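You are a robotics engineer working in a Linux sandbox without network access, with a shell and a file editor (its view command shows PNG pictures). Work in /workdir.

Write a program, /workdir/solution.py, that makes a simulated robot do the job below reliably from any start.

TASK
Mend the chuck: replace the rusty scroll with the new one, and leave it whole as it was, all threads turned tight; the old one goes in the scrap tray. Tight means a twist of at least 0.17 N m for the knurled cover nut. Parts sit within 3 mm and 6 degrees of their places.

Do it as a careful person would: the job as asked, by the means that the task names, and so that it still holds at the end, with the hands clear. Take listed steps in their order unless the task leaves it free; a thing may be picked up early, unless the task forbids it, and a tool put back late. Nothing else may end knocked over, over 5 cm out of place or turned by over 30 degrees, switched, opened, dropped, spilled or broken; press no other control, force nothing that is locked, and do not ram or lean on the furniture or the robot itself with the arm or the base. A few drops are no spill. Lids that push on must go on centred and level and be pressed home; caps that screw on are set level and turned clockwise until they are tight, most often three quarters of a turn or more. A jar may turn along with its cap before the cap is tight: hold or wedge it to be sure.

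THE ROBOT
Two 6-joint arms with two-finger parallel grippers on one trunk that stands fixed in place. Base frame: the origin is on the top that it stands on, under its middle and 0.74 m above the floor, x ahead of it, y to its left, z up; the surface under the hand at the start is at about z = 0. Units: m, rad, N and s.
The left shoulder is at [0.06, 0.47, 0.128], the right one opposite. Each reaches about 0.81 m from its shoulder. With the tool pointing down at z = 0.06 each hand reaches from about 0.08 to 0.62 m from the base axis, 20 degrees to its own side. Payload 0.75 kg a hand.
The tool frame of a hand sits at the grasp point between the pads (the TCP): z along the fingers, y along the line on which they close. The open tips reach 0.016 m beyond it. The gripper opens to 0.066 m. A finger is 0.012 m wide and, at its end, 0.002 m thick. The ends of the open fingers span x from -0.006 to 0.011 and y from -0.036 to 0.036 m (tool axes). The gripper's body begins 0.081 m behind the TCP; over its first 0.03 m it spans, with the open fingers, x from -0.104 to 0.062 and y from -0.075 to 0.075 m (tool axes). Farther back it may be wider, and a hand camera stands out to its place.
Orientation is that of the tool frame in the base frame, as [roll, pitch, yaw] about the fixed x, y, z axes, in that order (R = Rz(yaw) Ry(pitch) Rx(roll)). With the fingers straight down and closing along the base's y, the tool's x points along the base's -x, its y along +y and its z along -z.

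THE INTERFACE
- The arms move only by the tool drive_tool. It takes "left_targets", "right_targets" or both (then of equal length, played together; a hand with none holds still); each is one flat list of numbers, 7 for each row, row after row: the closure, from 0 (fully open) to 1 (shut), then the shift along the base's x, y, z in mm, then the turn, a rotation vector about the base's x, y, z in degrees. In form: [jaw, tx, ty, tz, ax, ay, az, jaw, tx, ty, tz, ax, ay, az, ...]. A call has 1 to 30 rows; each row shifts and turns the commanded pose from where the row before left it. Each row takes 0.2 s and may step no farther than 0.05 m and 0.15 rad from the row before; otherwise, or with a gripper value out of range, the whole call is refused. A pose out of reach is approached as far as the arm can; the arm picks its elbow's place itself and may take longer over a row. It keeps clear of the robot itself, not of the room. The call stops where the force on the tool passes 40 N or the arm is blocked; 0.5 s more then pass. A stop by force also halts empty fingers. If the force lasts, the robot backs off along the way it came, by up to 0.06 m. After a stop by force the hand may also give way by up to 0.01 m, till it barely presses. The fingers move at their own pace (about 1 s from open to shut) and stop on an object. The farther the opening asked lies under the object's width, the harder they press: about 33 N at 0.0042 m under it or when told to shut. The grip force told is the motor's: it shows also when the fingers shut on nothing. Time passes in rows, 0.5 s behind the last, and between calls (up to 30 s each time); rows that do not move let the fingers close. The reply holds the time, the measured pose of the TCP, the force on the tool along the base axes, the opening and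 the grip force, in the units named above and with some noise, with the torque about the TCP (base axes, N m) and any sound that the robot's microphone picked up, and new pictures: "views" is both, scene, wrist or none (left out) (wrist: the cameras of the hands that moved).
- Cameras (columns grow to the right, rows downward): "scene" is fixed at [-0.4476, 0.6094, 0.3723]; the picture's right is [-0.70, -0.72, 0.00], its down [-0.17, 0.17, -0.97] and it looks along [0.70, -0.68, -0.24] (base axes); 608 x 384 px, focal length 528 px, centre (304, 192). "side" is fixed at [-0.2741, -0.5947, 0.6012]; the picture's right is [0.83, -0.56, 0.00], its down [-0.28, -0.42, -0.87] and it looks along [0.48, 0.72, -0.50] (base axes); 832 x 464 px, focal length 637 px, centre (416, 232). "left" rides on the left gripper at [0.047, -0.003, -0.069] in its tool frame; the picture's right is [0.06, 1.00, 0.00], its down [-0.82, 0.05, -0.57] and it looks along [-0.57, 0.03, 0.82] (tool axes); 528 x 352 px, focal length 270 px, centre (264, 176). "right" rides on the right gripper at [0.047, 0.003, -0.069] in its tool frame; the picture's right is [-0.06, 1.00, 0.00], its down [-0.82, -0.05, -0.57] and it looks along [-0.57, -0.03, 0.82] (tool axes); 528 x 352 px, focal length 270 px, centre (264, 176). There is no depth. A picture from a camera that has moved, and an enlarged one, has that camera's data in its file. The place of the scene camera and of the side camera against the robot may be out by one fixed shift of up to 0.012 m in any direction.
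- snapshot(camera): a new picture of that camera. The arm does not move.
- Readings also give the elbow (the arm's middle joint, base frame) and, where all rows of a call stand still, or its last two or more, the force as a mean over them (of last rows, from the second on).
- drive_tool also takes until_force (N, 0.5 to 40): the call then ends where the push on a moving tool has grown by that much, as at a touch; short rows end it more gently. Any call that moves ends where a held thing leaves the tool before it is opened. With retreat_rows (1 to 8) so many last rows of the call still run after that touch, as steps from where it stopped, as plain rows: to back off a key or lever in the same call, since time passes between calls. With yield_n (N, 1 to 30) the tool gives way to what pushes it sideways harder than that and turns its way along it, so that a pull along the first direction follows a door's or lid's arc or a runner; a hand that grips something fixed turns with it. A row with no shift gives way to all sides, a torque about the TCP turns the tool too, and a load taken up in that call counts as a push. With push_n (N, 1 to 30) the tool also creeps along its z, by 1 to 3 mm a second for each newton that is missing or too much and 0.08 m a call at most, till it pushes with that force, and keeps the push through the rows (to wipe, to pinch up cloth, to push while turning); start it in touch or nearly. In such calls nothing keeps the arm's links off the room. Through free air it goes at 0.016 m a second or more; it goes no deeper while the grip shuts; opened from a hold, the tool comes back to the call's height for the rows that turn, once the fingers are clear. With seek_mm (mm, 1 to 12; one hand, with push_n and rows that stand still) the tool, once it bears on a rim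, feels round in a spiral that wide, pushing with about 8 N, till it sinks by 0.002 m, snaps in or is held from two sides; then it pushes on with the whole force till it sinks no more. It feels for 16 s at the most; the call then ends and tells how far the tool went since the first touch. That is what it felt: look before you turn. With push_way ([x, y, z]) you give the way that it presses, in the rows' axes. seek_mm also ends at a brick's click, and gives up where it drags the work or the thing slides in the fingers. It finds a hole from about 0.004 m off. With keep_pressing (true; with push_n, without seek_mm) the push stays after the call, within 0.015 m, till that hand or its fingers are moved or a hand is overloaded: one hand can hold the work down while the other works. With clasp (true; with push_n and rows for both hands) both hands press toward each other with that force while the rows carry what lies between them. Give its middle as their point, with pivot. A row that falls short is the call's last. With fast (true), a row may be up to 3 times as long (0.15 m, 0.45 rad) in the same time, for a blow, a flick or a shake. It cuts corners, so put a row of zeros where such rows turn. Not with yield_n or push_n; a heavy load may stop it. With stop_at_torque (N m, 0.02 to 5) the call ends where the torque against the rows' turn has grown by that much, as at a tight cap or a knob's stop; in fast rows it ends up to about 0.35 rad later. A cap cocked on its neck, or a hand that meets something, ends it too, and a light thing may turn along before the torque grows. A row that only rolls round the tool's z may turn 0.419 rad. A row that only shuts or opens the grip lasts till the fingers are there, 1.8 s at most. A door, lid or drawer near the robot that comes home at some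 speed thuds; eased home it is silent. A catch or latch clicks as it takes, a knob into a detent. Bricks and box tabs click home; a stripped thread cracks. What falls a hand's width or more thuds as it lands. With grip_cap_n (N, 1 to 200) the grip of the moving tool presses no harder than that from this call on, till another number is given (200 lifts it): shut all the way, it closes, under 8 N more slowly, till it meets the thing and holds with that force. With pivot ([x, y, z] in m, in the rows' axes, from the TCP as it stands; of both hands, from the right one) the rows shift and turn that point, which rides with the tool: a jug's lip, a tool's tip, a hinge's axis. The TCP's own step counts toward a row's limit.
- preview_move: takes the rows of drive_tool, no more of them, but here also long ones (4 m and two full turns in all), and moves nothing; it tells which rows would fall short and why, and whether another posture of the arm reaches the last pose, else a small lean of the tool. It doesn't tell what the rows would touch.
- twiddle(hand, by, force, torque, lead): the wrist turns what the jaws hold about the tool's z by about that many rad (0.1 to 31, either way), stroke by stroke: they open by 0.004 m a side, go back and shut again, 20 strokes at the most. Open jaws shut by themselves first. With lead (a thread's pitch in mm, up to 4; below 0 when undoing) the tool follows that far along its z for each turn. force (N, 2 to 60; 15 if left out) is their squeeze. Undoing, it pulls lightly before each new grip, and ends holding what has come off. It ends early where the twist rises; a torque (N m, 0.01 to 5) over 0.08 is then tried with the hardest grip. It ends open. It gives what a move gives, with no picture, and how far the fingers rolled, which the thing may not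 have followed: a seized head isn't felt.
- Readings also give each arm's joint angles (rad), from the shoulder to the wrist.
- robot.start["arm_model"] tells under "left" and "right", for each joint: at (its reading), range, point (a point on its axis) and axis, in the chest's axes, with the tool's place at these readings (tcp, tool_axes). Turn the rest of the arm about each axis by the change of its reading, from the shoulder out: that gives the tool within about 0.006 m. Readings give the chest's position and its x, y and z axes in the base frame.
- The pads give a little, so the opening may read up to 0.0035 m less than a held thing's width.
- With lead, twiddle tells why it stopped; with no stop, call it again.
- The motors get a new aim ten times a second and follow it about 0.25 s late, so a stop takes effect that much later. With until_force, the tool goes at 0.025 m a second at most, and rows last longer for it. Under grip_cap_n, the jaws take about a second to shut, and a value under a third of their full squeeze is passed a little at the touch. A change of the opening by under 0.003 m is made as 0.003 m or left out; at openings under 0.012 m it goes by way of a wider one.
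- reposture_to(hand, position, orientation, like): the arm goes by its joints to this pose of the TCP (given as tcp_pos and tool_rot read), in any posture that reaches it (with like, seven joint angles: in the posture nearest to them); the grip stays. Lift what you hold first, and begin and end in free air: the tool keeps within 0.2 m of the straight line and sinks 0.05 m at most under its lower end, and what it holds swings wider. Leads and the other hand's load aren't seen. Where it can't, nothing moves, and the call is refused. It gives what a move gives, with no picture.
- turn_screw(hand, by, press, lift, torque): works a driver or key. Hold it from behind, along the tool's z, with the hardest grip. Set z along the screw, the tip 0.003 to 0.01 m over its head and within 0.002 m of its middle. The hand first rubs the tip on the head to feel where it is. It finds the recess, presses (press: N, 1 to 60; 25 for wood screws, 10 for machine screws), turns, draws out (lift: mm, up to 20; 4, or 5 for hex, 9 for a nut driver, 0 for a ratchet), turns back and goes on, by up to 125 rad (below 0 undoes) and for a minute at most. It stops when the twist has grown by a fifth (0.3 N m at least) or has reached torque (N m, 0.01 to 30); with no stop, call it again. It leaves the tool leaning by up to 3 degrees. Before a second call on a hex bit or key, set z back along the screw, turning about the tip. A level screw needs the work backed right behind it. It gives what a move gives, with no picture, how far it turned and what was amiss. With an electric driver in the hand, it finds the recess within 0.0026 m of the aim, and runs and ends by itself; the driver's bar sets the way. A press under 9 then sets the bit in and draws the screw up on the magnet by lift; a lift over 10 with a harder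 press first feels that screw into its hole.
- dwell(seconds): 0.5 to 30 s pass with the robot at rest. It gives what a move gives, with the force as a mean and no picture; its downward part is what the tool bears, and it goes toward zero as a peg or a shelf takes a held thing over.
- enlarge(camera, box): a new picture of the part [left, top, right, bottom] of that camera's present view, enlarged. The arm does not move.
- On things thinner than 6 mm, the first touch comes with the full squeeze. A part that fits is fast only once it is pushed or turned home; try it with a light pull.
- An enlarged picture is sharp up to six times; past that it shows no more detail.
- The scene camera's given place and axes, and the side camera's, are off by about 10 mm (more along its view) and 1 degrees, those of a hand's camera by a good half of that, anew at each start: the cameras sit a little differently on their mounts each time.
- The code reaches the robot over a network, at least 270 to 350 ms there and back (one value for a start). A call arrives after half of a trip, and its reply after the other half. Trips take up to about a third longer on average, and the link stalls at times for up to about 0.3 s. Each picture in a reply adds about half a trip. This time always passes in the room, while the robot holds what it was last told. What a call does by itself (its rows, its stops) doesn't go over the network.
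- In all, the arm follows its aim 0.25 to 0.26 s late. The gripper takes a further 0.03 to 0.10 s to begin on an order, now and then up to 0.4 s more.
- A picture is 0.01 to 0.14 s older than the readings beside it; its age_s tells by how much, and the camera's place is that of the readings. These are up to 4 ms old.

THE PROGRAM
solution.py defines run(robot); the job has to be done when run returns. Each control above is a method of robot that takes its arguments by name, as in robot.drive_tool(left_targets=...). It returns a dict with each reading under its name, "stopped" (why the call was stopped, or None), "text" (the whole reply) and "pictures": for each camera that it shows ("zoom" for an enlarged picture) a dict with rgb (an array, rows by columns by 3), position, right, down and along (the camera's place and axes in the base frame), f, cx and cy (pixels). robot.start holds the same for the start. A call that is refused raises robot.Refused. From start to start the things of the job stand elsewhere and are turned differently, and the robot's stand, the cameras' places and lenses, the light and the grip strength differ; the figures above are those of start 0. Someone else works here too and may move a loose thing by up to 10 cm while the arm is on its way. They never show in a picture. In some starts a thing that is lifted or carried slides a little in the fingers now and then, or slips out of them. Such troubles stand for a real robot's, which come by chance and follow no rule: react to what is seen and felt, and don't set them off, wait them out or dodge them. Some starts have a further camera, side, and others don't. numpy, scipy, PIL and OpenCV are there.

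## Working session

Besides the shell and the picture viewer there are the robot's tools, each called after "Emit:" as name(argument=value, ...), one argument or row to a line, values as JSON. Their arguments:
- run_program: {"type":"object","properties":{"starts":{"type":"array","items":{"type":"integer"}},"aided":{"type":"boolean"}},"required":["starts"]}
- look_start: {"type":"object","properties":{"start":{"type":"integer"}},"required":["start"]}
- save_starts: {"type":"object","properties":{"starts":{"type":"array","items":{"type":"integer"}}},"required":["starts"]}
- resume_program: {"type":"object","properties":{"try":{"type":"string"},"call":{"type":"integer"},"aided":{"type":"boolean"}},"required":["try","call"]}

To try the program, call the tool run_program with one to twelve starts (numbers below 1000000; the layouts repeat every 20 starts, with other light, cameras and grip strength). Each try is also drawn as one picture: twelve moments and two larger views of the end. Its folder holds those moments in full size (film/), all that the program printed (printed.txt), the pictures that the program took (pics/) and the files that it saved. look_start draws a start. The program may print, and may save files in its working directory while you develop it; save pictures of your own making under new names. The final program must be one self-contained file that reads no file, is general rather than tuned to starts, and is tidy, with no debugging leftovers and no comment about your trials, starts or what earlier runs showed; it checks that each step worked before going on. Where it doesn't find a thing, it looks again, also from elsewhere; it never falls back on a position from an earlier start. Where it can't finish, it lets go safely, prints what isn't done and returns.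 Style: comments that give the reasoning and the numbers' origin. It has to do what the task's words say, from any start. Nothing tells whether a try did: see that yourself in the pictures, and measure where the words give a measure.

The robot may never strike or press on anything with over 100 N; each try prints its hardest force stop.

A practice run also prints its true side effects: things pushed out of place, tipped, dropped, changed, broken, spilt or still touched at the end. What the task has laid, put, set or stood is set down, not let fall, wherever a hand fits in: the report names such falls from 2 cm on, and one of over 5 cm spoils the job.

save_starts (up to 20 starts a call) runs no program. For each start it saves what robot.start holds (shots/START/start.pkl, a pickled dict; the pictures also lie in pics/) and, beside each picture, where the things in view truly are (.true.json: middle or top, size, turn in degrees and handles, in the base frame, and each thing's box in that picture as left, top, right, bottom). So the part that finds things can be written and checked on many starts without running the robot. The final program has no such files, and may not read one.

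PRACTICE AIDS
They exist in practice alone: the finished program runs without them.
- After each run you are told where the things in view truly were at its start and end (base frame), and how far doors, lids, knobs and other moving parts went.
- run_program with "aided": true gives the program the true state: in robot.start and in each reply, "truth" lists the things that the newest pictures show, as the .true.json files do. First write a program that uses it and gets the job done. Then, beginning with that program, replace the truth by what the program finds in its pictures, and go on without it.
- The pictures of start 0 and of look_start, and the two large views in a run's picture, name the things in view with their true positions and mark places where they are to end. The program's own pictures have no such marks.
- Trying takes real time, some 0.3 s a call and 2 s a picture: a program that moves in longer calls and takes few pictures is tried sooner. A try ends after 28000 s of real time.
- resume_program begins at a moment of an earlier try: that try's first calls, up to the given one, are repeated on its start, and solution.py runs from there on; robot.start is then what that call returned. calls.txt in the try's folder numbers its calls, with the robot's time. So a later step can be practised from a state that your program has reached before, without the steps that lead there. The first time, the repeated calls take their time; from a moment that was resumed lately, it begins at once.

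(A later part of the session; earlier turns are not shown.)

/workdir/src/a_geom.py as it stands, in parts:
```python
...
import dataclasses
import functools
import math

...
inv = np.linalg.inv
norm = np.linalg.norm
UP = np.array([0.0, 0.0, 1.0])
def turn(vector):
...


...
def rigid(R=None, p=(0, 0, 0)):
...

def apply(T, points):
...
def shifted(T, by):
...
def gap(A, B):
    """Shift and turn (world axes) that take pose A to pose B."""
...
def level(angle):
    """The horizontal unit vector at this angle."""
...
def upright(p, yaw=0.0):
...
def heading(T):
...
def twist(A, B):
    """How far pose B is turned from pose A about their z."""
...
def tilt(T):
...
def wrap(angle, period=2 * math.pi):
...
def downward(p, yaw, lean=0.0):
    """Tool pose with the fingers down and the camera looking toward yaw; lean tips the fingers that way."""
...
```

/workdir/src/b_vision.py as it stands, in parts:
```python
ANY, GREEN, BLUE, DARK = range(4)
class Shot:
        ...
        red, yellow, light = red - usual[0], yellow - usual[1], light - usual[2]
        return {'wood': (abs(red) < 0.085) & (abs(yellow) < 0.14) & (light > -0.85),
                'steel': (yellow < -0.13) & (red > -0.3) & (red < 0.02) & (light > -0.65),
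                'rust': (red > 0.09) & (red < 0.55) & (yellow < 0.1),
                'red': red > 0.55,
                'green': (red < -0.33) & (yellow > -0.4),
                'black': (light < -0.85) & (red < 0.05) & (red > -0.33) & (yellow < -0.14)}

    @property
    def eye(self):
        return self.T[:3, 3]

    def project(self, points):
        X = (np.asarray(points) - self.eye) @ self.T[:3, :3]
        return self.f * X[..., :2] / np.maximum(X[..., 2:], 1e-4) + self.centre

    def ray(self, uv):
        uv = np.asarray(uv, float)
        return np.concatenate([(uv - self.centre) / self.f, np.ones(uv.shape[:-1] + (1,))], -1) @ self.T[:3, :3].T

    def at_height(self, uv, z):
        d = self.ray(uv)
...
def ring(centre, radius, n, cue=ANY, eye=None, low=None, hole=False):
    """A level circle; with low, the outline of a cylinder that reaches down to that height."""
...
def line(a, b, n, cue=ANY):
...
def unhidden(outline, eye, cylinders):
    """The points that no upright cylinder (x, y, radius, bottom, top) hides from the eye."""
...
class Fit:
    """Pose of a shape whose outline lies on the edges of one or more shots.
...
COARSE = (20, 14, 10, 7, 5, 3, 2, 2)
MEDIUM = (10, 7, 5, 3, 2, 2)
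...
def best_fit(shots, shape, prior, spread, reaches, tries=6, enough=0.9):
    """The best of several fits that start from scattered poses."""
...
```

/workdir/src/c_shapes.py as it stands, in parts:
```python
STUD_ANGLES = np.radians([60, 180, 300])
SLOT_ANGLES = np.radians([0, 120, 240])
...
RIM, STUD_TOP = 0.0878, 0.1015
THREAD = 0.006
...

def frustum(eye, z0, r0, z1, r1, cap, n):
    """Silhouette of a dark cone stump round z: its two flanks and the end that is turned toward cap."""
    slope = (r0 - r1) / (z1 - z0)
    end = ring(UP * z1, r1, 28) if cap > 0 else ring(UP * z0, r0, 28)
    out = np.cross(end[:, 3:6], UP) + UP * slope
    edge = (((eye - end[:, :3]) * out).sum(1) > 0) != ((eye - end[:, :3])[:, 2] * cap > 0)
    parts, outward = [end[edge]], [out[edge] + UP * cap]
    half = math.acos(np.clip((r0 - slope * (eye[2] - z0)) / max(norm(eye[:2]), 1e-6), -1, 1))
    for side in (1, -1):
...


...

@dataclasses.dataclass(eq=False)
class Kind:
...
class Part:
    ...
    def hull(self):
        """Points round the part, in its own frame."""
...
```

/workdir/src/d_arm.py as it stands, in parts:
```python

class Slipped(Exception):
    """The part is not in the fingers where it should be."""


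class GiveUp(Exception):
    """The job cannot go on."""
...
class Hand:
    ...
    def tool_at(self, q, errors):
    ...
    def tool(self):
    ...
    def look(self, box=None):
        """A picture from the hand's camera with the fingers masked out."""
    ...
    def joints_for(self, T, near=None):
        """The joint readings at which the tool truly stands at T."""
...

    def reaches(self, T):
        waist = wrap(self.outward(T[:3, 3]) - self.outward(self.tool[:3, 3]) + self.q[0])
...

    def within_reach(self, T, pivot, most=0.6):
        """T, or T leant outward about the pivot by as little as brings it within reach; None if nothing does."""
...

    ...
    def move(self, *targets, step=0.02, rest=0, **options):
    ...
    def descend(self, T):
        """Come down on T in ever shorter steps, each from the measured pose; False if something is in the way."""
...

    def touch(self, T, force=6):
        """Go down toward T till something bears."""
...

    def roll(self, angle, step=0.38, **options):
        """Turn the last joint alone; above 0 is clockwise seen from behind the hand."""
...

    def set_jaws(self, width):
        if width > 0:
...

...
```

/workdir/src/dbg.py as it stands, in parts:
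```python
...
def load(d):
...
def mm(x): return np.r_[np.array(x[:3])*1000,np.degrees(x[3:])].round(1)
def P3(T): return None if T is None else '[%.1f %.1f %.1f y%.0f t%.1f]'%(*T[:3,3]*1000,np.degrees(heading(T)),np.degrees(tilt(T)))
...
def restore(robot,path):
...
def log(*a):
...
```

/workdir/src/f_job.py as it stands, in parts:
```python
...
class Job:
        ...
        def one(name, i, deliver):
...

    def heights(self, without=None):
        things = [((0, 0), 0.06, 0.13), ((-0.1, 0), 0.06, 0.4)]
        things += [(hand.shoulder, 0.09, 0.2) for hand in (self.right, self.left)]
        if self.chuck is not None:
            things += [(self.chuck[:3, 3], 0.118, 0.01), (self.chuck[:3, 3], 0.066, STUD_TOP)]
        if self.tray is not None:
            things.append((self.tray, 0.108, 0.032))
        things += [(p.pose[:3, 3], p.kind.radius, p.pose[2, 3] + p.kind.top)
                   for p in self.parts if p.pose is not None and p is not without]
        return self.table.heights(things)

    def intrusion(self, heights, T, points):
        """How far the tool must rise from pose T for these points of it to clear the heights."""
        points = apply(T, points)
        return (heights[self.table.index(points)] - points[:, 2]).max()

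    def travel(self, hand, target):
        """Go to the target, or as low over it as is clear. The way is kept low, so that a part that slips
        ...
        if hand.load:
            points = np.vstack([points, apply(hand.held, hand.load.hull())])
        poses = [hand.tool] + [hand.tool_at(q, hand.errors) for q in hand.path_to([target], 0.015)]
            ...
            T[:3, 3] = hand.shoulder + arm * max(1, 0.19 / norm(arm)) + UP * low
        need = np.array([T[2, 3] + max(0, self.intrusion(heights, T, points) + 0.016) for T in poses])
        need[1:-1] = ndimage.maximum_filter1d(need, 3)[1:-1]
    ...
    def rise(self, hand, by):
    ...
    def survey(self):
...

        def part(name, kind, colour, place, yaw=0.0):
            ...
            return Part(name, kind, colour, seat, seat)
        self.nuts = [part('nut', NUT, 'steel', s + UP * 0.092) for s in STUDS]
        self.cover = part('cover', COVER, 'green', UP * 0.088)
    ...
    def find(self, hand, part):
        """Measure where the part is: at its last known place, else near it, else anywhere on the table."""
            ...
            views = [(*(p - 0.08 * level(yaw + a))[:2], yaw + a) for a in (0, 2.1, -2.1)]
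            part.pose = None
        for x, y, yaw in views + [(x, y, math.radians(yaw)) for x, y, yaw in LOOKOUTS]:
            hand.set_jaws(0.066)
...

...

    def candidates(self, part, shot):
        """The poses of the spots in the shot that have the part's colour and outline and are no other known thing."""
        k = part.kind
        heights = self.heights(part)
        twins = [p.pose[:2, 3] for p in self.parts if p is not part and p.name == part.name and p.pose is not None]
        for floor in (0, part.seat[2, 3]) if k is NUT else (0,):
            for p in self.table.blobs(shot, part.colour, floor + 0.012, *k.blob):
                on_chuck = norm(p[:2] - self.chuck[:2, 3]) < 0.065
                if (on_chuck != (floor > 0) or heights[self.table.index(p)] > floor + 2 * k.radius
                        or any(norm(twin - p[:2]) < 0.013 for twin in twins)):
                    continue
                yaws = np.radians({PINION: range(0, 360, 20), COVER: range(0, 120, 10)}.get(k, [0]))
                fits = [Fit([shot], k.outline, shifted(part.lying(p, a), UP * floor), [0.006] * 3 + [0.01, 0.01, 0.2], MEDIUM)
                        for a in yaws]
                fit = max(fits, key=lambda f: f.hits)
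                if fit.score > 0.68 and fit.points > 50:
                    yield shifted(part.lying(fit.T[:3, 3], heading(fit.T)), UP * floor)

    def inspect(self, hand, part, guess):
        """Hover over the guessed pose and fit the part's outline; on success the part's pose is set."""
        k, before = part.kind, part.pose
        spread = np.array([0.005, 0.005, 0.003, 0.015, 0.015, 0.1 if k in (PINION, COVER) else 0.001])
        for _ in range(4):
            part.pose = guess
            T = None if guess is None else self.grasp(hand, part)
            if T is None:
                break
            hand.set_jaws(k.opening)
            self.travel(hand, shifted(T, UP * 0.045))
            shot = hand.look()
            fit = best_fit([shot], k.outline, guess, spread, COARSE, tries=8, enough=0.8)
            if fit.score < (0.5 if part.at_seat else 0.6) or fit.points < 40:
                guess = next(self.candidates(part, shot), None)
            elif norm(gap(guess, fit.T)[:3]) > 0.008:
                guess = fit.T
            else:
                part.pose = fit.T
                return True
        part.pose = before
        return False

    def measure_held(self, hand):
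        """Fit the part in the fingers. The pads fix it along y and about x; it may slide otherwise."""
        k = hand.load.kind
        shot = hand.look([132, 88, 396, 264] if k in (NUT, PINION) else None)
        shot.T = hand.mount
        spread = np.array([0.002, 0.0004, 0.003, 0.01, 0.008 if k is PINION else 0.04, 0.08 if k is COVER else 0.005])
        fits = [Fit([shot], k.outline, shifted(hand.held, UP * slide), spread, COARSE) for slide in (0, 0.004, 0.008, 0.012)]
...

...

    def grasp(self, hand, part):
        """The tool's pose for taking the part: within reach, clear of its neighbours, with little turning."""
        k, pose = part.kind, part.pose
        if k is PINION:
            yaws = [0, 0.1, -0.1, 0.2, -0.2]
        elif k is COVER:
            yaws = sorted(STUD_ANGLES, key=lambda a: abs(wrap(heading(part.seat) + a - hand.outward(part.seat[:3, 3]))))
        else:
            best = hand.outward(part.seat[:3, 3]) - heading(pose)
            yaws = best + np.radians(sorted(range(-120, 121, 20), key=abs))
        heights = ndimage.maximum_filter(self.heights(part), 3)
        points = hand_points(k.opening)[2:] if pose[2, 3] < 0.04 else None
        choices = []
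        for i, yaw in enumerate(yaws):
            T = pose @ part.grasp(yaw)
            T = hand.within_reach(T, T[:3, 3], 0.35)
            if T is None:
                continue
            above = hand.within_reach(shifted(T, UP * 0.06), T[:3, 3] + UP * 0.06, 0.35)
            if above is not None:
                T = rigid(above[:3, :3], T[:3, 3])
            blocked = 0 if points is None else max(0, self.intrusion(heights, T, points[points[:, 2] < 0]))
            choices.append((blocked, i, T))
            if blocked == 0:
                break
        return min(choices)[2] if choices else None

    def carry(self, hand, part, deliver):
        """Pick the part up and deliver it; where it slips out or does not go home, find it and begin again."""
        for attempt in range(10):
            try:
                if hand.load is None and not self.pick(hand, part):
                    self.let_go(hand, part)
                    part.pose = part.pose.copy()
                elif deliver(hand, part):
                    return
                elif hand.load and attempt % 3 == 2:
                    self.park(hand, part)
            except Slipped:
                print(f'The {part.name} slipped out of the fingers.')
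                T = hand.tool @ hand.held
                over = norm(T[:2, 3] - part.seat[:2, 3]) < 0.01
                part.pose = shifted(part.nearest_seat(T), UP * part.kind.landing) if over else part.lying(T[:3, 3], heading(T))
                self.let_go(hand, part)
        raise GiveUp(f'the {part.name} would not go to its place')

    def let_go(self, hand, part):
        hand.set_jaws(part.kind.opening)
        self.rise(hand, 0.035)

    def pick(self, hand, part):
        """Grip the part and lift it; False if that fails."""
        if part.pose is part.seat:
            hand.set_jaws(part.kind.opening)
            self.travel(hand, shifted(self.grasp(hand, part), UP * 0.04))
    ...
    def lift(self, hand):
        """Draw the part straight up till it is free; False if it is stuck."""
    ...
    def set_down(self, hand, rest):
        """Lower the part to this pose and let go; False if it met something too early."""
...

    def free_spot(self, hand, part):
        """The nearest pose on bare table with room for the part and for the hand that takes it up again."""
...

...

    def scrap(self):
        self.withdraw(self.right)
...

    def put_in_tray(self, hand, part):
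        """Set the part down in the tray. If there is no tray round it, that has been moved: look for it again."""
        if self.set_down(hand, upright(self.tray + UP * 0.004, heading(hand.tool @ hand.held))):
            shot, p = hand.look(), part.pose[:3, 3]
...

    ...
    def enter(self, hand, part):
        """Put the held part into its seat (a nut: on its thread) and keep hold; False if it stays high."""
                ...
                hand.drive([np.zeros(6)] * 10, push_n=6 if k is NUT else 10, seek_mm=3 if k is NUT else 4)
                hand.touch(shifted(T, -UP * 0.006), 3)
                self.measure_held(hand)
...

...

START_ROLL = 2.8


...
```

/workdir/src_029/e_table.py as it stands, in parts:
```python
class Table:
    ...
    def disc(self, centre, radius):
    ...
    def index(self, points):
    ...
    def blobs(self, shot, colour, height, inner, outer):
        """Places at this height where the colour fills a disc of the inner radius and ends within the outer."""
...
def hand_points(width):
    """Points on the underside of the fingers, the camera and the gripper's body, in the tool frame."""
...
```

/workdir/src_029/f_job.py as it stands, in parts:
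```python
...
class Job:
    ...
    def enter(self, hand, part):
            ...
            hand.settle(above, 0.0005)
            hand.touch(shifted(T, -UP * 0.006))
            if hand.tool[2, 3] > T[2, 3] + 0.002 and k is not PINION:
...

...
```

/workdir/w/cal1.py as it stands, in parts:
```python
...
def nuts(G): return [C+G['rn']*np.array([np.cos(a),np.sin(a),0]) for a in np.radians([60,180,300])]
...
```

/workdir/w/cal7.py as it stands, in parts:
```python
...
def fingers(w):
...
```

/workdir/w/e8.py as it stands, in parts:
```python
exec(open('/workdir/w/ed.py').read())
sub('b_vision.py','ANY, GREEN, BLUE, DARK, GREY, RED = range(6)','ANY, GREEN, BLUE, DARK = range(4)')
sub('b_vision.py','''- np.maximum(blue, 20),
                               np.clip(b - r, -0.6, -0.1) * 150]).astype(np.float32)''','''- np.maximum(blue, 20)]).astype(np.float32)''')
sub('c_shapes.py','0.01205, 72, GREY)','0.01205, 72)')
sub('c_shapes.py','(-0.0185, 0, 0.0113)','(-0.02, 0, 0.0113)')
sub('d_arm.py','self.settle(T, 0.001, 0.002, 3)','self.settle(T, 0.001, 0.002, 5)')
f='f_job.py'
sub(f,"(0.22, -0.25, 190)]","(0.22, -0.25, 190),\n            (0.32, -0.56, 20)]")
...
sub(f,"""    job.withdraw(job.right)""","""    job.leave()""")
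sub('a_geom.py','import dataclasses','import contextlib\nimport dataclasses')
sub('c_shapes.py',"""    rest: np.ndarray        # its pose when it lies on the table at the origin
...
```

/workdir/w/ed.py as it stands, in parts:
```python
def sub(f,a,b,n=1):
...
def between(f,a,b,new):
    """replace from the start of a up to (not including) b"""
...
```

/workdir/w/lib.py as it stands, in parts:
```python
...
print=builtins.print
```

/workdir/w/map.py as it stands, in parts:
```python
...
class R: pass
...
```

```bash
cd /workdir && cat > w/e9.py <<'E'
exec(open('/workdir/w/ed.py').read())
c='c_shapes.py'
sub(c,'''def frustum(eye''','''def toppled_nut_outline(eye):
    """All edges of a nut, for any side: a knurled disc of 24 x 10 mm on a collar of 16 x 6 mm."""
    parts = [ring(UP * 0.0157, 0.00334, 24, DARK), ring(UP * 0, 0.00334, 24, DARK, hole=True),
             ring(UP * 0, 0.008, 40), ring(UP * 0.006, 0.012, 56), ring(UP * 0.016, 0.012, 56)]
    for radius, z0, z1, n in ((0.012, 0.006, 0.016, 10), (0.008, 0, 0.006, 4)):
        half = math.acos(min(1, radius / norm(eye[:2])))
        flanks = [radius * level(math.atan2(eye[1], eye[0]) + a) for a in (half, -half)]
        parts += [line(w + UP * z0, w + UP * z1, n) for w in flanks]
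    return unhidden(np.vstack(parts), eye, [(0, 0, 0.0118, 0.0061, 0.0156), (0, 0, 0.0078, 0.0001, 0.0061)])


def frustum(eye''')
between(c,'@dataclasses.dataclass','class Slipped' if False else None,'''def lathed(*profile):
    """Points on the rings (height, radius) of a round part."""
    return np.vstack([ring(UP * z, radius, 16)[:, :3] for z, radius in profile])


@dataclasses.dataclass(eq=False)
class Kind:
    outline: object
    hull: np.ndarray        # points round it, in its own frame
    radius: float           # of its footprint
    grip: tuple             # the TCP's place in its own frame
    pad: float              # how far along the tool's x that place lies from the middle of the pads
    width: float            # the opening that is read while it is held
    opening: float          # of the fingers on their way to it
    clear: float            # how far over its landing it comes free of the chuck
    blob: tuple             # radii of a disc that it fills and of one that holds it
    pitch: float = 0.0      # about its y, when it lies on the table
    landing: float = 0.0    # how far over its seat it stays when it is only put on


SCROLL = Kind(scroll_outline, lathed((0, 0.024), (0, 0.048), (0.009, 0.048), (0.031, 0.025)),
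              radius=0.048, grip=(0, 0, 0.031), pad=0.003, width=0.0495, opening=0.063, clear=0.0323, blob=(0.042, 0.054))
COVER = Kind(cover_outline, lathed((0, 0.03), (0, 0.063), (0.004, 0.063), (0.024, 0.021)),
             radius=0.063, grip=(0, 0, 0.023), pad=0.003, width=0.041, opening=0.06, clear=0.0135, blob=(0.056, 0.07))
NUT = Kind(nut_outline, lathed((0, 0.008), (0.006, 0.012), (0.016, 0.012)),
           radius=0.013, grip=(0, 0, 0.02), pad=0, width=0.0228, opening=0.042, clear=0.0035, blob=(0.009, 0.018),
           landing=THREAD)
PINION = Kind(pinion_outline, lathed((-0.026, 0.0078), (0.01, 0.0099), (0.026, 0.0072))[:, [2, 0, 1]],
              radius=0.028, grip=(-0.02, 0, 0.0113), pad=0.003, width=0.0146, opening=0.036, clear=0.021,
              blob=(0.007, 0.032), pitch=-0.052)
DISC = UP * 0.011           # the middle of a nut's knurled disc


class Part:
    def __init__(self, name, kind, colour, seat, pose=None):
        self.name, self.kind, self.colour, self.seat = name, kind, colour, seat
        self.pose = pose

    @property
    def at_seat(self):
        return norm(self.pose[:2, 3] - self.seat[:2, 3]) < 0.006 and abs(self.pose[2, 3] - self.seat[2, 3]) < 0.015

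    def nearest_seat(self, T):
        """The seat, for the cover turned to the one of its three ways that is nearest to T."""
        ways = SLOT_ANGLES if self.kind is COVER else [0]
        return min((self.seat @ upright([0, 0, 0], a) for a in ways), key=lambda S: abs(twist(S, T)))

    def toppled(self, T):
        return self.kind is NUT and tilt(T) > 0.5

    def outline(self, T):
        return toppled_nut_outline if self.toppled(T) else self.kind.outline

    def standing(self, p, R):
        """The pose with the axes R whose middle is over p and whose lowest point is as high as p."""
        points = self.kind.hull @ R.T
        middle = R @ DISC if self.kind is NUT else np.zeros(3)
        return rigid(R, p - [middle[0], middle[1], points[:, 2].min()])

    def lying(self, p, yaw, tip=0.0):
        return self.standing(p, turn(UP * yaw) @ turn([0, self.kind.pitch + tip, 0]))

    def ways_to_lie(self, p):
        """The poses in which it may rest at p. A nut also rests on its collar's edge (56 degrees), side or face."""
        around = np.radians(range(0, 360, 20))
        if self.kind is NUT:
            return [self.lying(p, 0), self.lying(p, 0, np.pi), *(self.lying(p, a, t) for a in around for t in (0.98, 1.57))]
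        if self.kind is COVER:
            return [self.lying(p, heading(self.pose) + a) for a in np.radians(range(-50, 51, 10))]
        return [self.lying(p, a) for a in (around if self.kind is PINION else [0])]

    def grasp(self, yaw):
        """The tool's pose in the part's frame."""
        T = downward(self.kind.grip, yaw)
        return shifted(T, -self.kind.pad * T[:3, 0])

''')
b='b_vision.py'
sub(b,"""                'rust':""","""                'grey': (yellow < -0.11) & (red > -0.3) & (red < 0.03),
                'rust':""")
d='d_arm.py'
between(d,'    def reaches(self','    def within_reach(','''    def posture(self, T):
        """The joint readings for T with the elbow up and room to spare at all joints; None if there are none."""
        waist = wrap(self.outward(T[:3, 3]) - self.outward(self.tool[:3, 3]) + self.q[0])
        q = np.array([waist, 0.2, 1.3, 0, 1.5, 0])
        q[5] = twist(self.tool_at(q, self.errors), T)
        q = self.joints_for(T, q)
        q[5] = wrap(q[5])
        low, high = self.chain.limits.T
        good = (norm(gap(self.tool_at(q, self.errors), T)) < 1e-3 and q[2] > 0.4 and abs(q[3]) < 1
                and (q > low + 0.08).all() and (q < high - 0.08).all())
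        return q if good else None

    def reaches(self, T):
        return self.posture(T) is not None

''')
between(d,'    def touch(self','    def roll(self','''    def touch(self, T, step=0.003):
        """Go down toward T in short steps, each from the measured pose, till something bears."""
        stalls = 0
        while stalls < 3 and self.force[2] < 9 and (high := self.tool[2, 3] - T[2, 3]) > 0.001:
            self.move(shifted(T, UP * max(0, high - step)))
            stalls = stalls + 1 if self.tool[2, 3] - T[2, 3] > high - 0.0008 else 0

''')
sub(d,'''    def set_jaws(''','''    @property
    def skew(self):
        """By how much the held part's z is tipped from the tool's, about the tool's y."""
        return math.atan2(self.held[0, 2], -self.held[2, 2])

    def set_jaws(''')
f='f_job.py'
between(f,'    def heights(self','    def travel(','''    def heights(self, without=None):
        things = [((0, 0), 0.055, 0.11)] + [((-0.39 * (z - 0.11), 0), 0.025, z + 0.02) for z in np.arange(0.11, 0.5, 0.04)]
        things += [(hand.shoulder, 0.09, 0.2) for hand in (self.right, self.left)]
        if self.chuck is not None:
            things += [(self.chuck[:3, 3], 0.118, 0.01), (self.chuck[:3, 3], 0.066, STUD_TOP)]
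        if self.tray is not None:
            things.append((self.tray, 0.108, 0.032))
        things += [(p.pose[:3, 3], p.kind.radius, apply(p.pose, p.kind.hull)[:, 2].max())
                   for p in self.parts if p.pose is not None and p is not without]
        return self.table.heights(things)

    def intrusion(self, heights, T, points):
        """How far each of these points of the tool lies under the heights when the tool is at T."""
        points = apply(T, points)
        return heights[self.table.index(points)] - points[:, 2]

''')
sub(f,'hand.load.hull()','hand.load.kind.hull')
sub(f,'self.intrusion(heights, T, points) + 0.016','self.intrusion(heights, T, points).max() + 0.016')
sub(f,"part('nut', NUT, 'steel'","part('nut', NUT, 'grey'")
sub(f,"            part.pose = None\n","")
between(f,'    def candidates(','    def measure_held(','''    def candidates(self, part, shot):
        """The poses of the spots in the shot that have the part's colour and outline and are no other known thing."""
        k = part.kind
        heights = self.heights(part)
        others = [p for p in self.parts if p is not part and p.pose is not None]
        for floor in (0, part.seat[2, 3]) if k is NUT else (0,):
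            for p in self.table.blobs(shot, part.colour, floor + 0.012, *k.blob):
                p = p + UP * floor
                on_chuck = norm(p[:2] - self.chuck[:2, 3]) < 0.065
                if (on_chuck != (floor > 0) or heights[self.table.index(p)] > floor + 2 * k.radius + 0.01
                        or any(norm(other.pose[:3, 3] - p) < 0.6 * other.kind.radius + 0.007 for other in others)):
                    continue
                fits = [Fit([shot], part.outline(T), T, [0.006] * 3 + [0.02, 0.02, 0.2], MEDIUM) for T in part.ways_to_lie(p)]
                fit = max(fits, key=lambda f: f.score * (f.points > 50))
                if fit.score > 0.68 and fit.points > 50:
                    yield shifted(fit.T, UP * (floor - apply(fit.T, k.hull)[:, 2].min()))

    def perched(self, part, shot, guess):
        """The pose of a part that has come to lie higher or lower than guessed, maybe aslant, if there is one."""
        spread = np.array([0.008, 0.008, 0.005, 0.12, 0.12, 0.15])
        fits = [Fit([shot], part.outline(guess), shifted(guess, UP * z), spread, COARSE)
                for z in np.arange(-0.042, 0.05, 0.007) if guess[2, 3] + z > -0.002]
        fit = max(fits, key=lambda f: f.score * (f.points > 50))
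        if fit.score > 0.62 and fit.points > 50:
            yield fit.T

    def inspect(self, hand, part, guess):
        """Hover over the guessed pose and fit the part's outline; on success the part's pose is set."""
        k, before = part.kind, part.pose
        for _ in range(5):
            part.pose = guess
            T = None if guess is None else self.grasp(hand, part)
            if T is None:
                break
            hand.set_jaws(k.opening)
            self.travel(hand, shifted(T, UP * 0.045))
            shot = hand.look()
            aslant = tilt(guess) > 0.08
            spread = np.r_[0.005, 0.005, 0.003, [0.06 if aslant else 0.015] * 2, 0.1]
            fit = best_fit([shot], part.outline(guess), guess, spread, COARSE, tries=8, enough=0.8)
            if k is NUT and not part.at_seat:
                T = fit.T @ rigid(turn([0, np.pi, 0]), 2 * DISC)
                flipped = best_fit([shot], part.outline(T), T, spread, COARSE, tries=3)
                fit = max(fit, flipped, key=lambda f: f.score + 0.1 * part.toppled(f.T))
            if fit.score < (0.5 if part.at_seat else 0.6) or fit.points < 40:
                guess = next(itertools.chain(self.candidates(part, shot), self.perched(part, shot, guess)), None)
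            elif norm(gap(guess, fit.T)[:3]) > 0.008:
                guess = fit.T
            else:
                part.pose = fit.T
                return True
        part.pose = before
        return False

''')
sub(f,'''        k = hand.load.kind
        shot = hand.look([132''','''        k = hand.load.kind
        if k is NUT and abs(hand.skew) > 0.3:
            return
        shot = hand.look([132''')
between(f,'    def grasp(self, hand','    def carry(','''    def grasp(self, hand, part):
        """The tool's pose for taking the part: within reach, clear of its neighbours, with little turning."""
        heights = ndimage.maximum_filter(self.heights(part), 3)
        points = hand_points(part.kind.opening)
        points = points[points[:, 2] < 0]
        choices = []
        for i, T in enumerate(self.grasps(hand, part)):
            above = hand.within_reach(shifted(T, UP * 0.06), T[:3, 3] + UP * 0.06, 0.35)
            T = hand.within_reach(T if above is None else rigid(above[:3, :3], T[:3, 3]), T[:3, 3], 0.35)
            if T is not None:
                blocked = 0 if part.at_seat else self.intrusion(heights, T, points).clip(0).sum()
                choices.append((blocked, i, T))
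                if blocked == 0:
                    break
        return min(choices)[2] if choices else None

    def grasps(self, hand, part):
        """The ways to take the part, the best first."""
        k, pose = part.kind, part.pose
        outward = hand.outward(pose[:3, 3])
        around = np.radians(sorted(range(-120, 121, 20), key=abs))
        if part.toppled(pose):
            faces = outward + around if tilt(pose) > 2.8 else [math.atan2(pose[1, 2], pose[0, 2])]
            middle = apply(pose, DISC)
            tips = middle + UP * max(0, 0.009 - middle[2])
            poses = [downward(tips, yaw + back * np.pi, lean if back else -lean)
                     for lean in (MOST_LEAN, MOST_LEAN / 2, 0) for yaw in faces for back in (1, 0)]
            return [shifted(T, -0.012 * T[:3, 2] - 0.003 * T[:3, 0]) for T in poses]
        if k is PINION:
            yaws = [0, 0.1, -0.1, 0.2, -0.2]
        elif k is COVER:
            yaws = sorted(STUD_ANGLES, key=lambda a: abs(wrap(heading(part.seat) + a - hand.outward(part.seat[:3, 3]))))
        else:
            yaws = outward - heading(pose) + around
        return [pose @ part.grasp(yaw) for yaw in yaws]

''')
between(f,'    def carry(','    def let_go(','''    def carry(self, hand, part, deliver):
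        """Pick the part up and deliver it; where it slips out or does not go home, find it and begin again."""
        misses = 0
        for _ in range(14):
            try:
                if hand.load is None and not self.pick(hand, part):
                    self.let_go(hand, part)
                    part.pose = part.pose.copy()
                elif misses == 3 or (part.kind is NUT and abs(hand.skew) > 0.3 and deliver != self.park):
                    misses = 0
                    self.park(hand, part)
                elif deliver(hand, part):
                    return
                else:
                    misses += 1
            except Slipped:
                print(f'The {part.name} slipped out of the fingers.')
                T = hand.tool @ hand.held
                if norm(T[:2, 3] - part.seat[:2, 3]) < 0.01:
                    part.pose = shifted(part.nearest_seat(T), UP * part.kind.landing)
                else:
                    floor = min(self.heights(part)[self.table.index(T[:3, 3])], T[2, 3])
                    part.pose = part.lying(np.r_[T[:2, 3], floor * (floor > 0.02)], heading(T))
                self.let_go(hand, part)
        raise GiveUp(f'the {part.name} would not go to its place')

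''')
between(f,'    def free_spot(','    def scrap(','''    def resting(self, hand, p, yaw):
        """The pose in which to put the held part down at p: as it should lie, or as near to that as the hand can lean."""
        lean = np.clip(-hand.skew - hand.load.kind.pitch, -MOST_LEAN, MOST_LEAN)
        return hand.load.standing(p, (downward(p, yaw, lean) @ hand.held)[:3, :3])

    def free_spot(self, hand, part):
        """The nearest pose on bare table with room for the part and for the hand that takes it up again."""
        k, table, now = part.kind, self.table, hand.tool
        heights = self.heights(part)
        bare = ndimage.binary_closing(table.bare, iterations=2) & (heights < 0.02) & ~table.disc(self.chuck[:3, 3], 0.11)
        for other in self.parts:
            if other is not part and other.pose is not None:
                bare &= ~table.disc(other.pose[:3, 3], other.kind.radius)
        room = ndimage.distance_transform_edt(bare) * table.CELL
        arm = table.cells - hand.shoulder
        reach, inward = norm(arm, axis=2), -np.sign(hand.shoulder[1]) * arm[..., 1]
        heights = ndimage.maximum_filter(heights, 7)
        points = hand_points(k.opening)
        points = points[points[:, 2] < -0.02]
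        for margin, nearest, rear in ((0.028, 0.21, 0.03), (0.024, 0.19, -0.03), (0.016, 0.17, -0.03)):
            good = (room > k.radius + margin) & (reach > nearest) & (reach < 0.52)
            good &= (table.cells[..., 0] > rear) & (arm[..., 0] > -1.5 * inward)
            spots = table.cells[::2, ::2][good[::2, ::2]]
            for p in spots[np.argsort(norm(spots - now[:3, 3], axis=1))]:
                for roll in sorted(np.arange(-2.5, 2.6, 0.5), key=lambda roll: abs(roll - hand.q[5])):
                    rest = self.resting(hand, p, hand.outward(p) - roll)
                    T = rest @ inv(hand.held)
                    if self.intrusion(heights, T, points).max() < -0.005 and hand.reaches(T):
                        return rest
        raise GiveUp(f'there is no room to put the {part.name} down')

    def park(self, hand, part):
        rest = self.free_spot(hand, part)
        if not self.set_down(hand, rest):
            self.table.bare &= ~self.table.disc(rest[:3, 3], part.kind.radius + 0.02)
            return False
        part.pose = part.lying(part.pose[:3, 3] * [1, 1, 0], heading(part.pose))
        return True

''')
sub(f,"self.set_down(hand, upright(self.tray + UP * 0.004, heading(hand.tool @ hand.held)))","self.set_down(hand, self.resting(hand, self.tray + UP * 0.004, hand.outward(self.tray)))")
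sub(f,"hand.touch(shifted(T, -UP * 0.006), 3)","hand.touch(shifted(T, -UP * 0.006))")
sub(f,"START_ROLL = 2.8","START_ROLL = 2.8\nMOST_LEAN = 0.63")
sub('a_geom.py','import functools','import functools\nimport itertools')
E
python3 w/e9.py && cat > w/x_pull.py <<'E'
RESUME='029_start8/cp_15.pkl'
def pull(h,label):
    T=h.tool
    for z in (0.004,0.007,0.010):
        h.move(shifted(T,UP*z)); log(label,'pull',z,mm(gap(T,h.tool))[:3],h.force)
    return T
def press(job,x,y,z):
    h=job.right; h.set_jaws(0.0); T=downward([x,y,z+0.016],h.outward(np.array([x,y,0])))
    job.travel(h,shifted(T,UP*0.02)); h.descend(shifted(T,UP*0.008))
    for i in range(8):
        h.move(shifted(T,UP*(h.tool[2,3]-T[2,3]-0.003))); log('press',mm(gap(T,h.tool))[:3],h.force)
        if h.force[2]>16: break
    job.rise(h,0.03); h.set_jaws(0.04)
def t_pull(job):
    h=job.right; nut=job.nuts[0]; nut.colour='grey'
    job.pick(h,nut); job.enter(h,nut); pull(h,'free')
    job.enter(h,nut); h.roll(START_ROLL-h.q[5],stop_at_torque=0.12); T=pull(h,'turned'); h.move(T); log('back',mm(gap(T,h.tool))[:3],h.force)
    job.let_go(h,nut); nut.pose=nut.seat.copy(); h.look()
def topple(job,nut,lean):
    h=job.right; nut.colour='grey'; job.find(h,nut); m=apply(nut.pose,DISC)
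    T=downward(m,h.outward(m),-lean); T=shifted(T,-0.012*T[:3,2]-0.003*T[:3,0])
    job.travel(h,shifted(T,UP*0.04)); h.descend(T); h.set_jaws(0); h.load=nut; h.held=inv(h.tool)@nut.pose; job.lift(h)
    p=np.array([0.3,-0.3,0]) if lean>0.55 else np.array([0.2,-0.25,0])
    job.set_down(h,nut.standing(p,(downward(p,h.outward(p),lean)@h.held)[:3,:3])); nut.pose=nut.lying(p,0)
    h.look(); log('TOPPLED',[(t['centre'],t['yaw'],t['tilt']) for t in STATE['truth'] if 'nut' in t['name']])
def right_up(job,nut):
    def deliver(h,part): log('UPRIGHT',np.degrees(h.skew),[(t['centre'],t['yaw'],t['tilt']) for t in STATE['truth'] if 'nut' in t['name']]); return job.park(h,part)
    job.carry(job.right,nut,deliver)
def steps(self):
    c=self.chuck[:3,3]; n=self.nuts
    S=[lambda:press(self,c[0]+0.04,c[1],0.092),lambda:press(self,0.25,-0.3,0),lambda:t_pull(self),
       lambda:topple(self,n[1],0.5),lambda:right_up(self,n[1]),lambda:topple(self,n[2],0.72),lambda:right_up(self,n[2])]
    return [('x',None)]*15+[('exp',s) for s in S]
Job.steps=steps
E
./mk.sh w/x_pull.py; python3 - <<'E'
exec(open('/workdir/w/map.py').read().split("if __name__")[0])
job=restore(R(),'029_start8/cp_15.pkl')[2]; h=job.right
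for roll in (-1,0,1): print(roll,h.posture(downward([0.3,-0.3,0.03],h.outward(np.array([0.3,-0.3,0]))-roll)))
print([P3(p.pose) for p in job.nuts]); 
n=job.nuts[1]
for t in (0.98,1.57,np.pi):
    n.pose=n.lying(np.array([0.3,-0.3,0]),1.0,t); T=job.grasp(h,n); h.load=n; h.held=inv(T)@n.pose
    r=job.free_spot(h,n); print(P3(n.pose),P3(T),np.degrees(h.skew),P3(r),P3(r@inv(h.held)))
E
```

```text
-1 [ 0.6397  0.0214  2.2636  0.039   0.8933 -0.9681]
0 [0.6394 0.0216 2.2634 0.0399 0.8937 0.0311]
1 [0.639  0.0215 2.2635 0.0407 0.8933 1.0302]
['[352.7 -86.7 0.0 y28 t0.0]', '[63.5 -142.8 0.0 y58 t0.0]', '[264.7 -190.3 0.0 y57 t0.0]']
[295.1 -307.7 6.5 y57 t56.1] [302.5 -296.1 24.1 y57 t143.9] 20.053522829578814 [152.0 -200.0 0.0 y108 t0.0] [154.1 -206.6 21.2 y108 t159.9]
[294.1 -309.3 11.8 y57 t90.0] [302.5 -296.1 23.2 y57 t143.9] 53.85803274229739 [148.7 -200.3 2.4 y6 t17.8] [142.6 -201.0 20.8 y6 t143.9]
[300.0 -300.0 16.0 y-123 t180.0] [299.6 -295.4 20.5 y95 t143.9] 143.90365890675815 [141.6 -201.1 16.3 y117 t107.8] [138.8 -201.3 22.1 y6 t143.9]
```

```bash
cd /workdir && ls && cat w/x_pull.py && wc -l src/*.py
```

```text
__pycache__
mk.sh
old
pics
runs
shots
solution.py
src
src_029
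start0
w
RESUME='029_start8/cp_15.pkl'
def pull(h,label):
    T=h.tool
    for z in (0.004,0.007,0.010):
        h.move(shifted(T,UP*z)); log(label,'pull',z,mm(gap(T,h.tool))[:3],h.force)
    return T
def press(job,x,y,z):
    h=job.right; h.set_jaws(0.0); T=downward([x,y,z+0.016],h.outward(np.array([x,y,0])))
    job.travel(h,shifted(T,UP*0.02)); h.descend(shifted(T,UP*0.008))
    for i in range(8):
        h.move(shifted(T,UP*(h.tool[2,3]-T[2,3]-0.003))); log('press',mm(gap(T,h.tool))[:3],h.force)
        if h.force[2]>16: break
    job.rise(h,0.03); h.set_jaws(0.04)
def t_pull(job):
    h=job.right; nut=job.nuts[0]; nut.colour='grey'
    job.pick(h,nut); job.enter(h,nut); pull(h,'free')
    job.enter(h,nut); h.roll(START_ROLL-h.q[5],stop_at_torque=0.12); T=pull(h,'turned'); h.move(T); log('back',mm(gap(T,h.tool))[:3],h.force)
    job.let_go(h,nut); nut.pose=nut.seat.copy(); h.look()
def topple(job,nut,lean):
    h=job.right; nut.colour='grey'; job.find(h,nut); m=apply(nut.pose,DISC)
    T=downward(m,h.outward(m),-lean); T=shifted(T,-0.012*T[:3,2]-0.003*T[:3,0])
    job.travel(h,shifted(T,UP*0.04)); h.descend(T); h.set_jaws(0); h.load=nut; h.held=inv(h.tool)@nut.pose; job.lift(h)
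    p=np.array([0.3,-0.3,0]) if lean>0.55 else np.array([0.2,-0.25,0])
    job.set_down(h,nut.standing(p,(downward(p,h.outward(p),lean)@h.held)[:3,:3])); nut.pose=nut.lying(p,0)
    h.look(); log('TOPPLED',[(t['centre'],t['yaw'],t['tilt']) for t in STATE['truth'] if 'nut' in t['name']])
def right_up(job,nut):
    def deliver(h,part): log('UPRIGHT',np.degrees(h.skew),[(t['centre'],t['yaw'],t['tilt']) for t in STATE['truth'] if 'nut' in t['name']]); return job.park(h,part)
    job.carry(job.right,nut,deliver)
def steps(self):
    c=self.chuck[:3,3]; n=self.nuts
    S=[lambda:press(self,c[0]+0.04,c[1],0.092),lambda:press(self,0.25,-0.3,0),lambda:t_pull(self),
       lambda:topple(self,n[1],0.5),lambda:right_up(self,n[1]),lambda:topple(self,n[2],0.72),lambda:right_up(self,n[2])]
    return [('x',None)]*15+[('exp',s) for s in S]
Job.steps=steps
   80 src/a_geom.py
  196 src/b_vision.py
  182 src/c_shapes.py
  292 src/d_arm.py
  109 src/dbg.py
   64 src/e_table.py
  644 src/f_job.py
 1567 total
```

Emit:
resume_program(
  try="029_start8",
  call=723,
  aided=true,
)

```text
start 8: the program ran to its end; ended at 1343 s after 111 calls; force stops 0; side effects: none; picture: runs/032_start8/film.png
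truly, at the start (base frame, m): new scroll middle [0.258, -0.315, 0.016], turned -37.0 degrees; green back cover middle [0.17, -0.05, 0.1], turned -90.0 degrees; bevel pinion middle [0.226, -0.05, 0.077], turned 89.0 degrees; bevel pinion middle [0.142, -0.001, 0.077], turned -150.0 degrees; bevel pinion middle [0.142, -0.099, 0.077], turned 151.0 degrees; knurled cover nut middle [0.198, -0.098, 0.1], turned -90.0 degrees; knurled cover nut middle [0.198, -0.002, 0.1], turned -90.0 degrees; knurled cover nut middle [0.115, -0.05, 0.1], turned -90.0 degrees; scrap top [0.2, 0.23, 0.004], turned -90.0 degrees; leaflet middle [0.46, 0.001, 0.133], turned -82.0 degrees; scrap tray middle [0.2, 0.23, 0.016], turned -90.0 degrees; lid middle [0.55, -0.61, 0.153], turned -90.0 degrees
truly, at the end (base frame, m): new scroll middle [0.17, -0.05, 0.071], turned 6.0 degrees; green back cover middle [0.169, -0.049, 0.1], turned -90.0 degrees; bevel pinion middle [0.226, -0.05, 0.077], turned 89.0 degrees; bevel pinion middle [0.142, -0.001, 0.077], turned -150.0 degrees; bevel pinion middle [0.142, -0.098, 0.077], turned 150.0 degrees; knurled cover nut middle [0.245, -0.182, 0.008], turned 80.0 degrees; knurled cover nut middle [0.198, -0.002, 0.105], turned -118.0 degrees; knurled cover nut middle [0.042, -0.143, 0.008], turned 81.0 degrees; rusty scroll middle [0.204, 0.234, 0.02], turned -90.0 degrees; scrap top [0.2, 0.23, 0.004], turned -90.0 degrees; scrap tray middle [0.2, 0.23, 0.016], turned -90.0 degrees; box of nitrile gloves middle [0.53, 0.43, 0.033], turned -85.0 degrees; leaflet middle [0.46, 0.001, 0.133], turned -82.0 degrees
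CRASH in 18 exp                                                                                                           ~~~~~~~~^^^
  File "solution.py", line 1513, in g
    try: r=f(*a,**k)
           ~^^^^^^^^
  File "solution.py", line 1222, in lift
    if hand.move(shifted(T, UP * z)) or hand.force[2] < -26:
       ~~~~~~~~~^^^^^^^^^^^^^^^^^^^^
  File "solution.py", line 705, in move
    return self.follow(self.path_to(targets, step), rest, **options)
           ~~~~~~~~~~~^^^^^^^^^^^^^^^^^^^^^^^^^^^^^^^^^^^^^^^^^^^^^^
  File "solution.py", line 682, in follow
    stopped = self.drive(rows + [np.zeros(6)] * rest, **options)
  File "solution.py", line 658, in drive
    raise Slipped
<run_path>.Slipped
```

```bash
cd /workdir && cut -c1-220 runs/032_start8/log.txt | head -150
```

```text
    0 #0  == 15 exp cp call 723
 1200 #732  press [0.5 0.7 3.8] [1.9 3.9 2. ]
 1200 #733  press [0.4 0.2 0.5] [-1.  -1.3  5.1]
 1202 #734  press [0.4 0.2 0.5] [ 1.8  2.7 11.1]
 1203 #735  press [ 0.2 -0.   0.5] [ 0.3  0.1 15.5]
 1204 #736  press [0.2 0.1 0.5] [ 0.6 -1.2 17.4]
 1207 #738  == 16 exp cp call 738
 1221 #747  press [0.5 0.6 5. ] [ 0.9 -0.3  3.5]
 1222 #748  press [-0.5  0.4  0.8] [ 0.8 -0.3  5. ]
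 1223 #749  press [-0.6  0.6  0.8] [-2.5 -2.9 19.6]
 1226 #751  == 17 exp cp call 751
 1233 #754   inspect nut ok pic0 s0.81/104 [353.5 -86.8 -2.2 y28 t0.1] true [329 -75   8] y52 t0 d[ 0.8 -0.1 -2.2]
 1246 #766    measure_held pic1 s0.70/76 rel [ 1.3  0.  17.2] 1.1 [355.2 -84.9 24.3 y28 t1.3] true [332 -74  33] y52 t1
 1253 #768   measure_held pic2 s0.68/77 rel [ 1.5  0.  16.4] 2.2 [228.3 -6.4 135.1 y165 t2.4] true [200   0 142] y-170 t0
 1270 #784   touch e[-0.2  0.6  6.7] Fz 10.2
 1270 #784  enter ok
 1271 #785  free pull 0.004 [ 0.  -0.1  0.3] [-3.1 -7.5 -1.9]
 1272 #786  free pull 0.007 [ 0.2 -0.6  2. ] [ 0.2  0.1 -4.6]
 1273 #787  free pull 0.01 [ 0.4 -0.3 10.7] [ 1.3  2.9 -2.6]
 1275 #789   measure_held pic3 s0.67/75 rel [ 1.3  0.1 16.8] 3.2 [225.1 -11.1 127.2 y166 t1.0] true [197  -6 135] y-170 t0
 1294 #807   touch e[-0.6  0.1  6.5] Fz 10.4
 1294 #807  enter ok
 1300 #809  turned pull 0.004 [-0.1 -0.1  0. ] [-1.2 -4.8 -9. ]
 1301 #810  turned pull 0.007 [ 0.  -0.   0.1] [ -0.8  -3.8 -17.7]
 1302 #811  turned pull 0.01 [ 0.3 -1.6  3.7] [ -0.6  -3.3 -21.9]
 1303 #812  back [ 0.3 -1.8  4.2] [ 1.7  6.2 -6.1]
 1306 #815  == 18 exp cp call 815
 1318 #819  inspect nut ok pic5 s0.86/104 [63.9 -143.3 0.6 y58 t0.1] true [  42 -143    8] y81 t0 d[ 0.4 -0.5  0.6]
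 1340 #832  descend FAIL e[ 2.2  3.4 32.8  0.8 -0.2 -0.7] F[ 0.7 -1.2  9.2]
 1343 #834  CRASH in 18 exp                                                                                                           ~~~~~~~~^^^
  File "solution.py", line 1513, in g
    try: r=f(*a,**k)
           ~^^^^^^^^
  File "solution.py", line 1222, in lift
    if hand.move(shifted(T, UP * z)) or hand.force[2] < -26:
       ~~~~~~~~~^^^^^^^^^^^^^^^^^^^^
  File "solution.py", line 705, in move
    return self.follow(self.path_to(targets, step), rest, **options)
           ~~~~~~~~~~~^^^^^^^^^^^^^^^^^^^^^^^^^^^^^^^^^^^^^^^^^^^^^^
  File "solution.py", line 682, in follow
    stopped = self.drive(rows + [np.zeros(6)] * rest, **options)
  File "solution.py", line 658, in drive
    raise Slipped
<run_path>.Slipped
```

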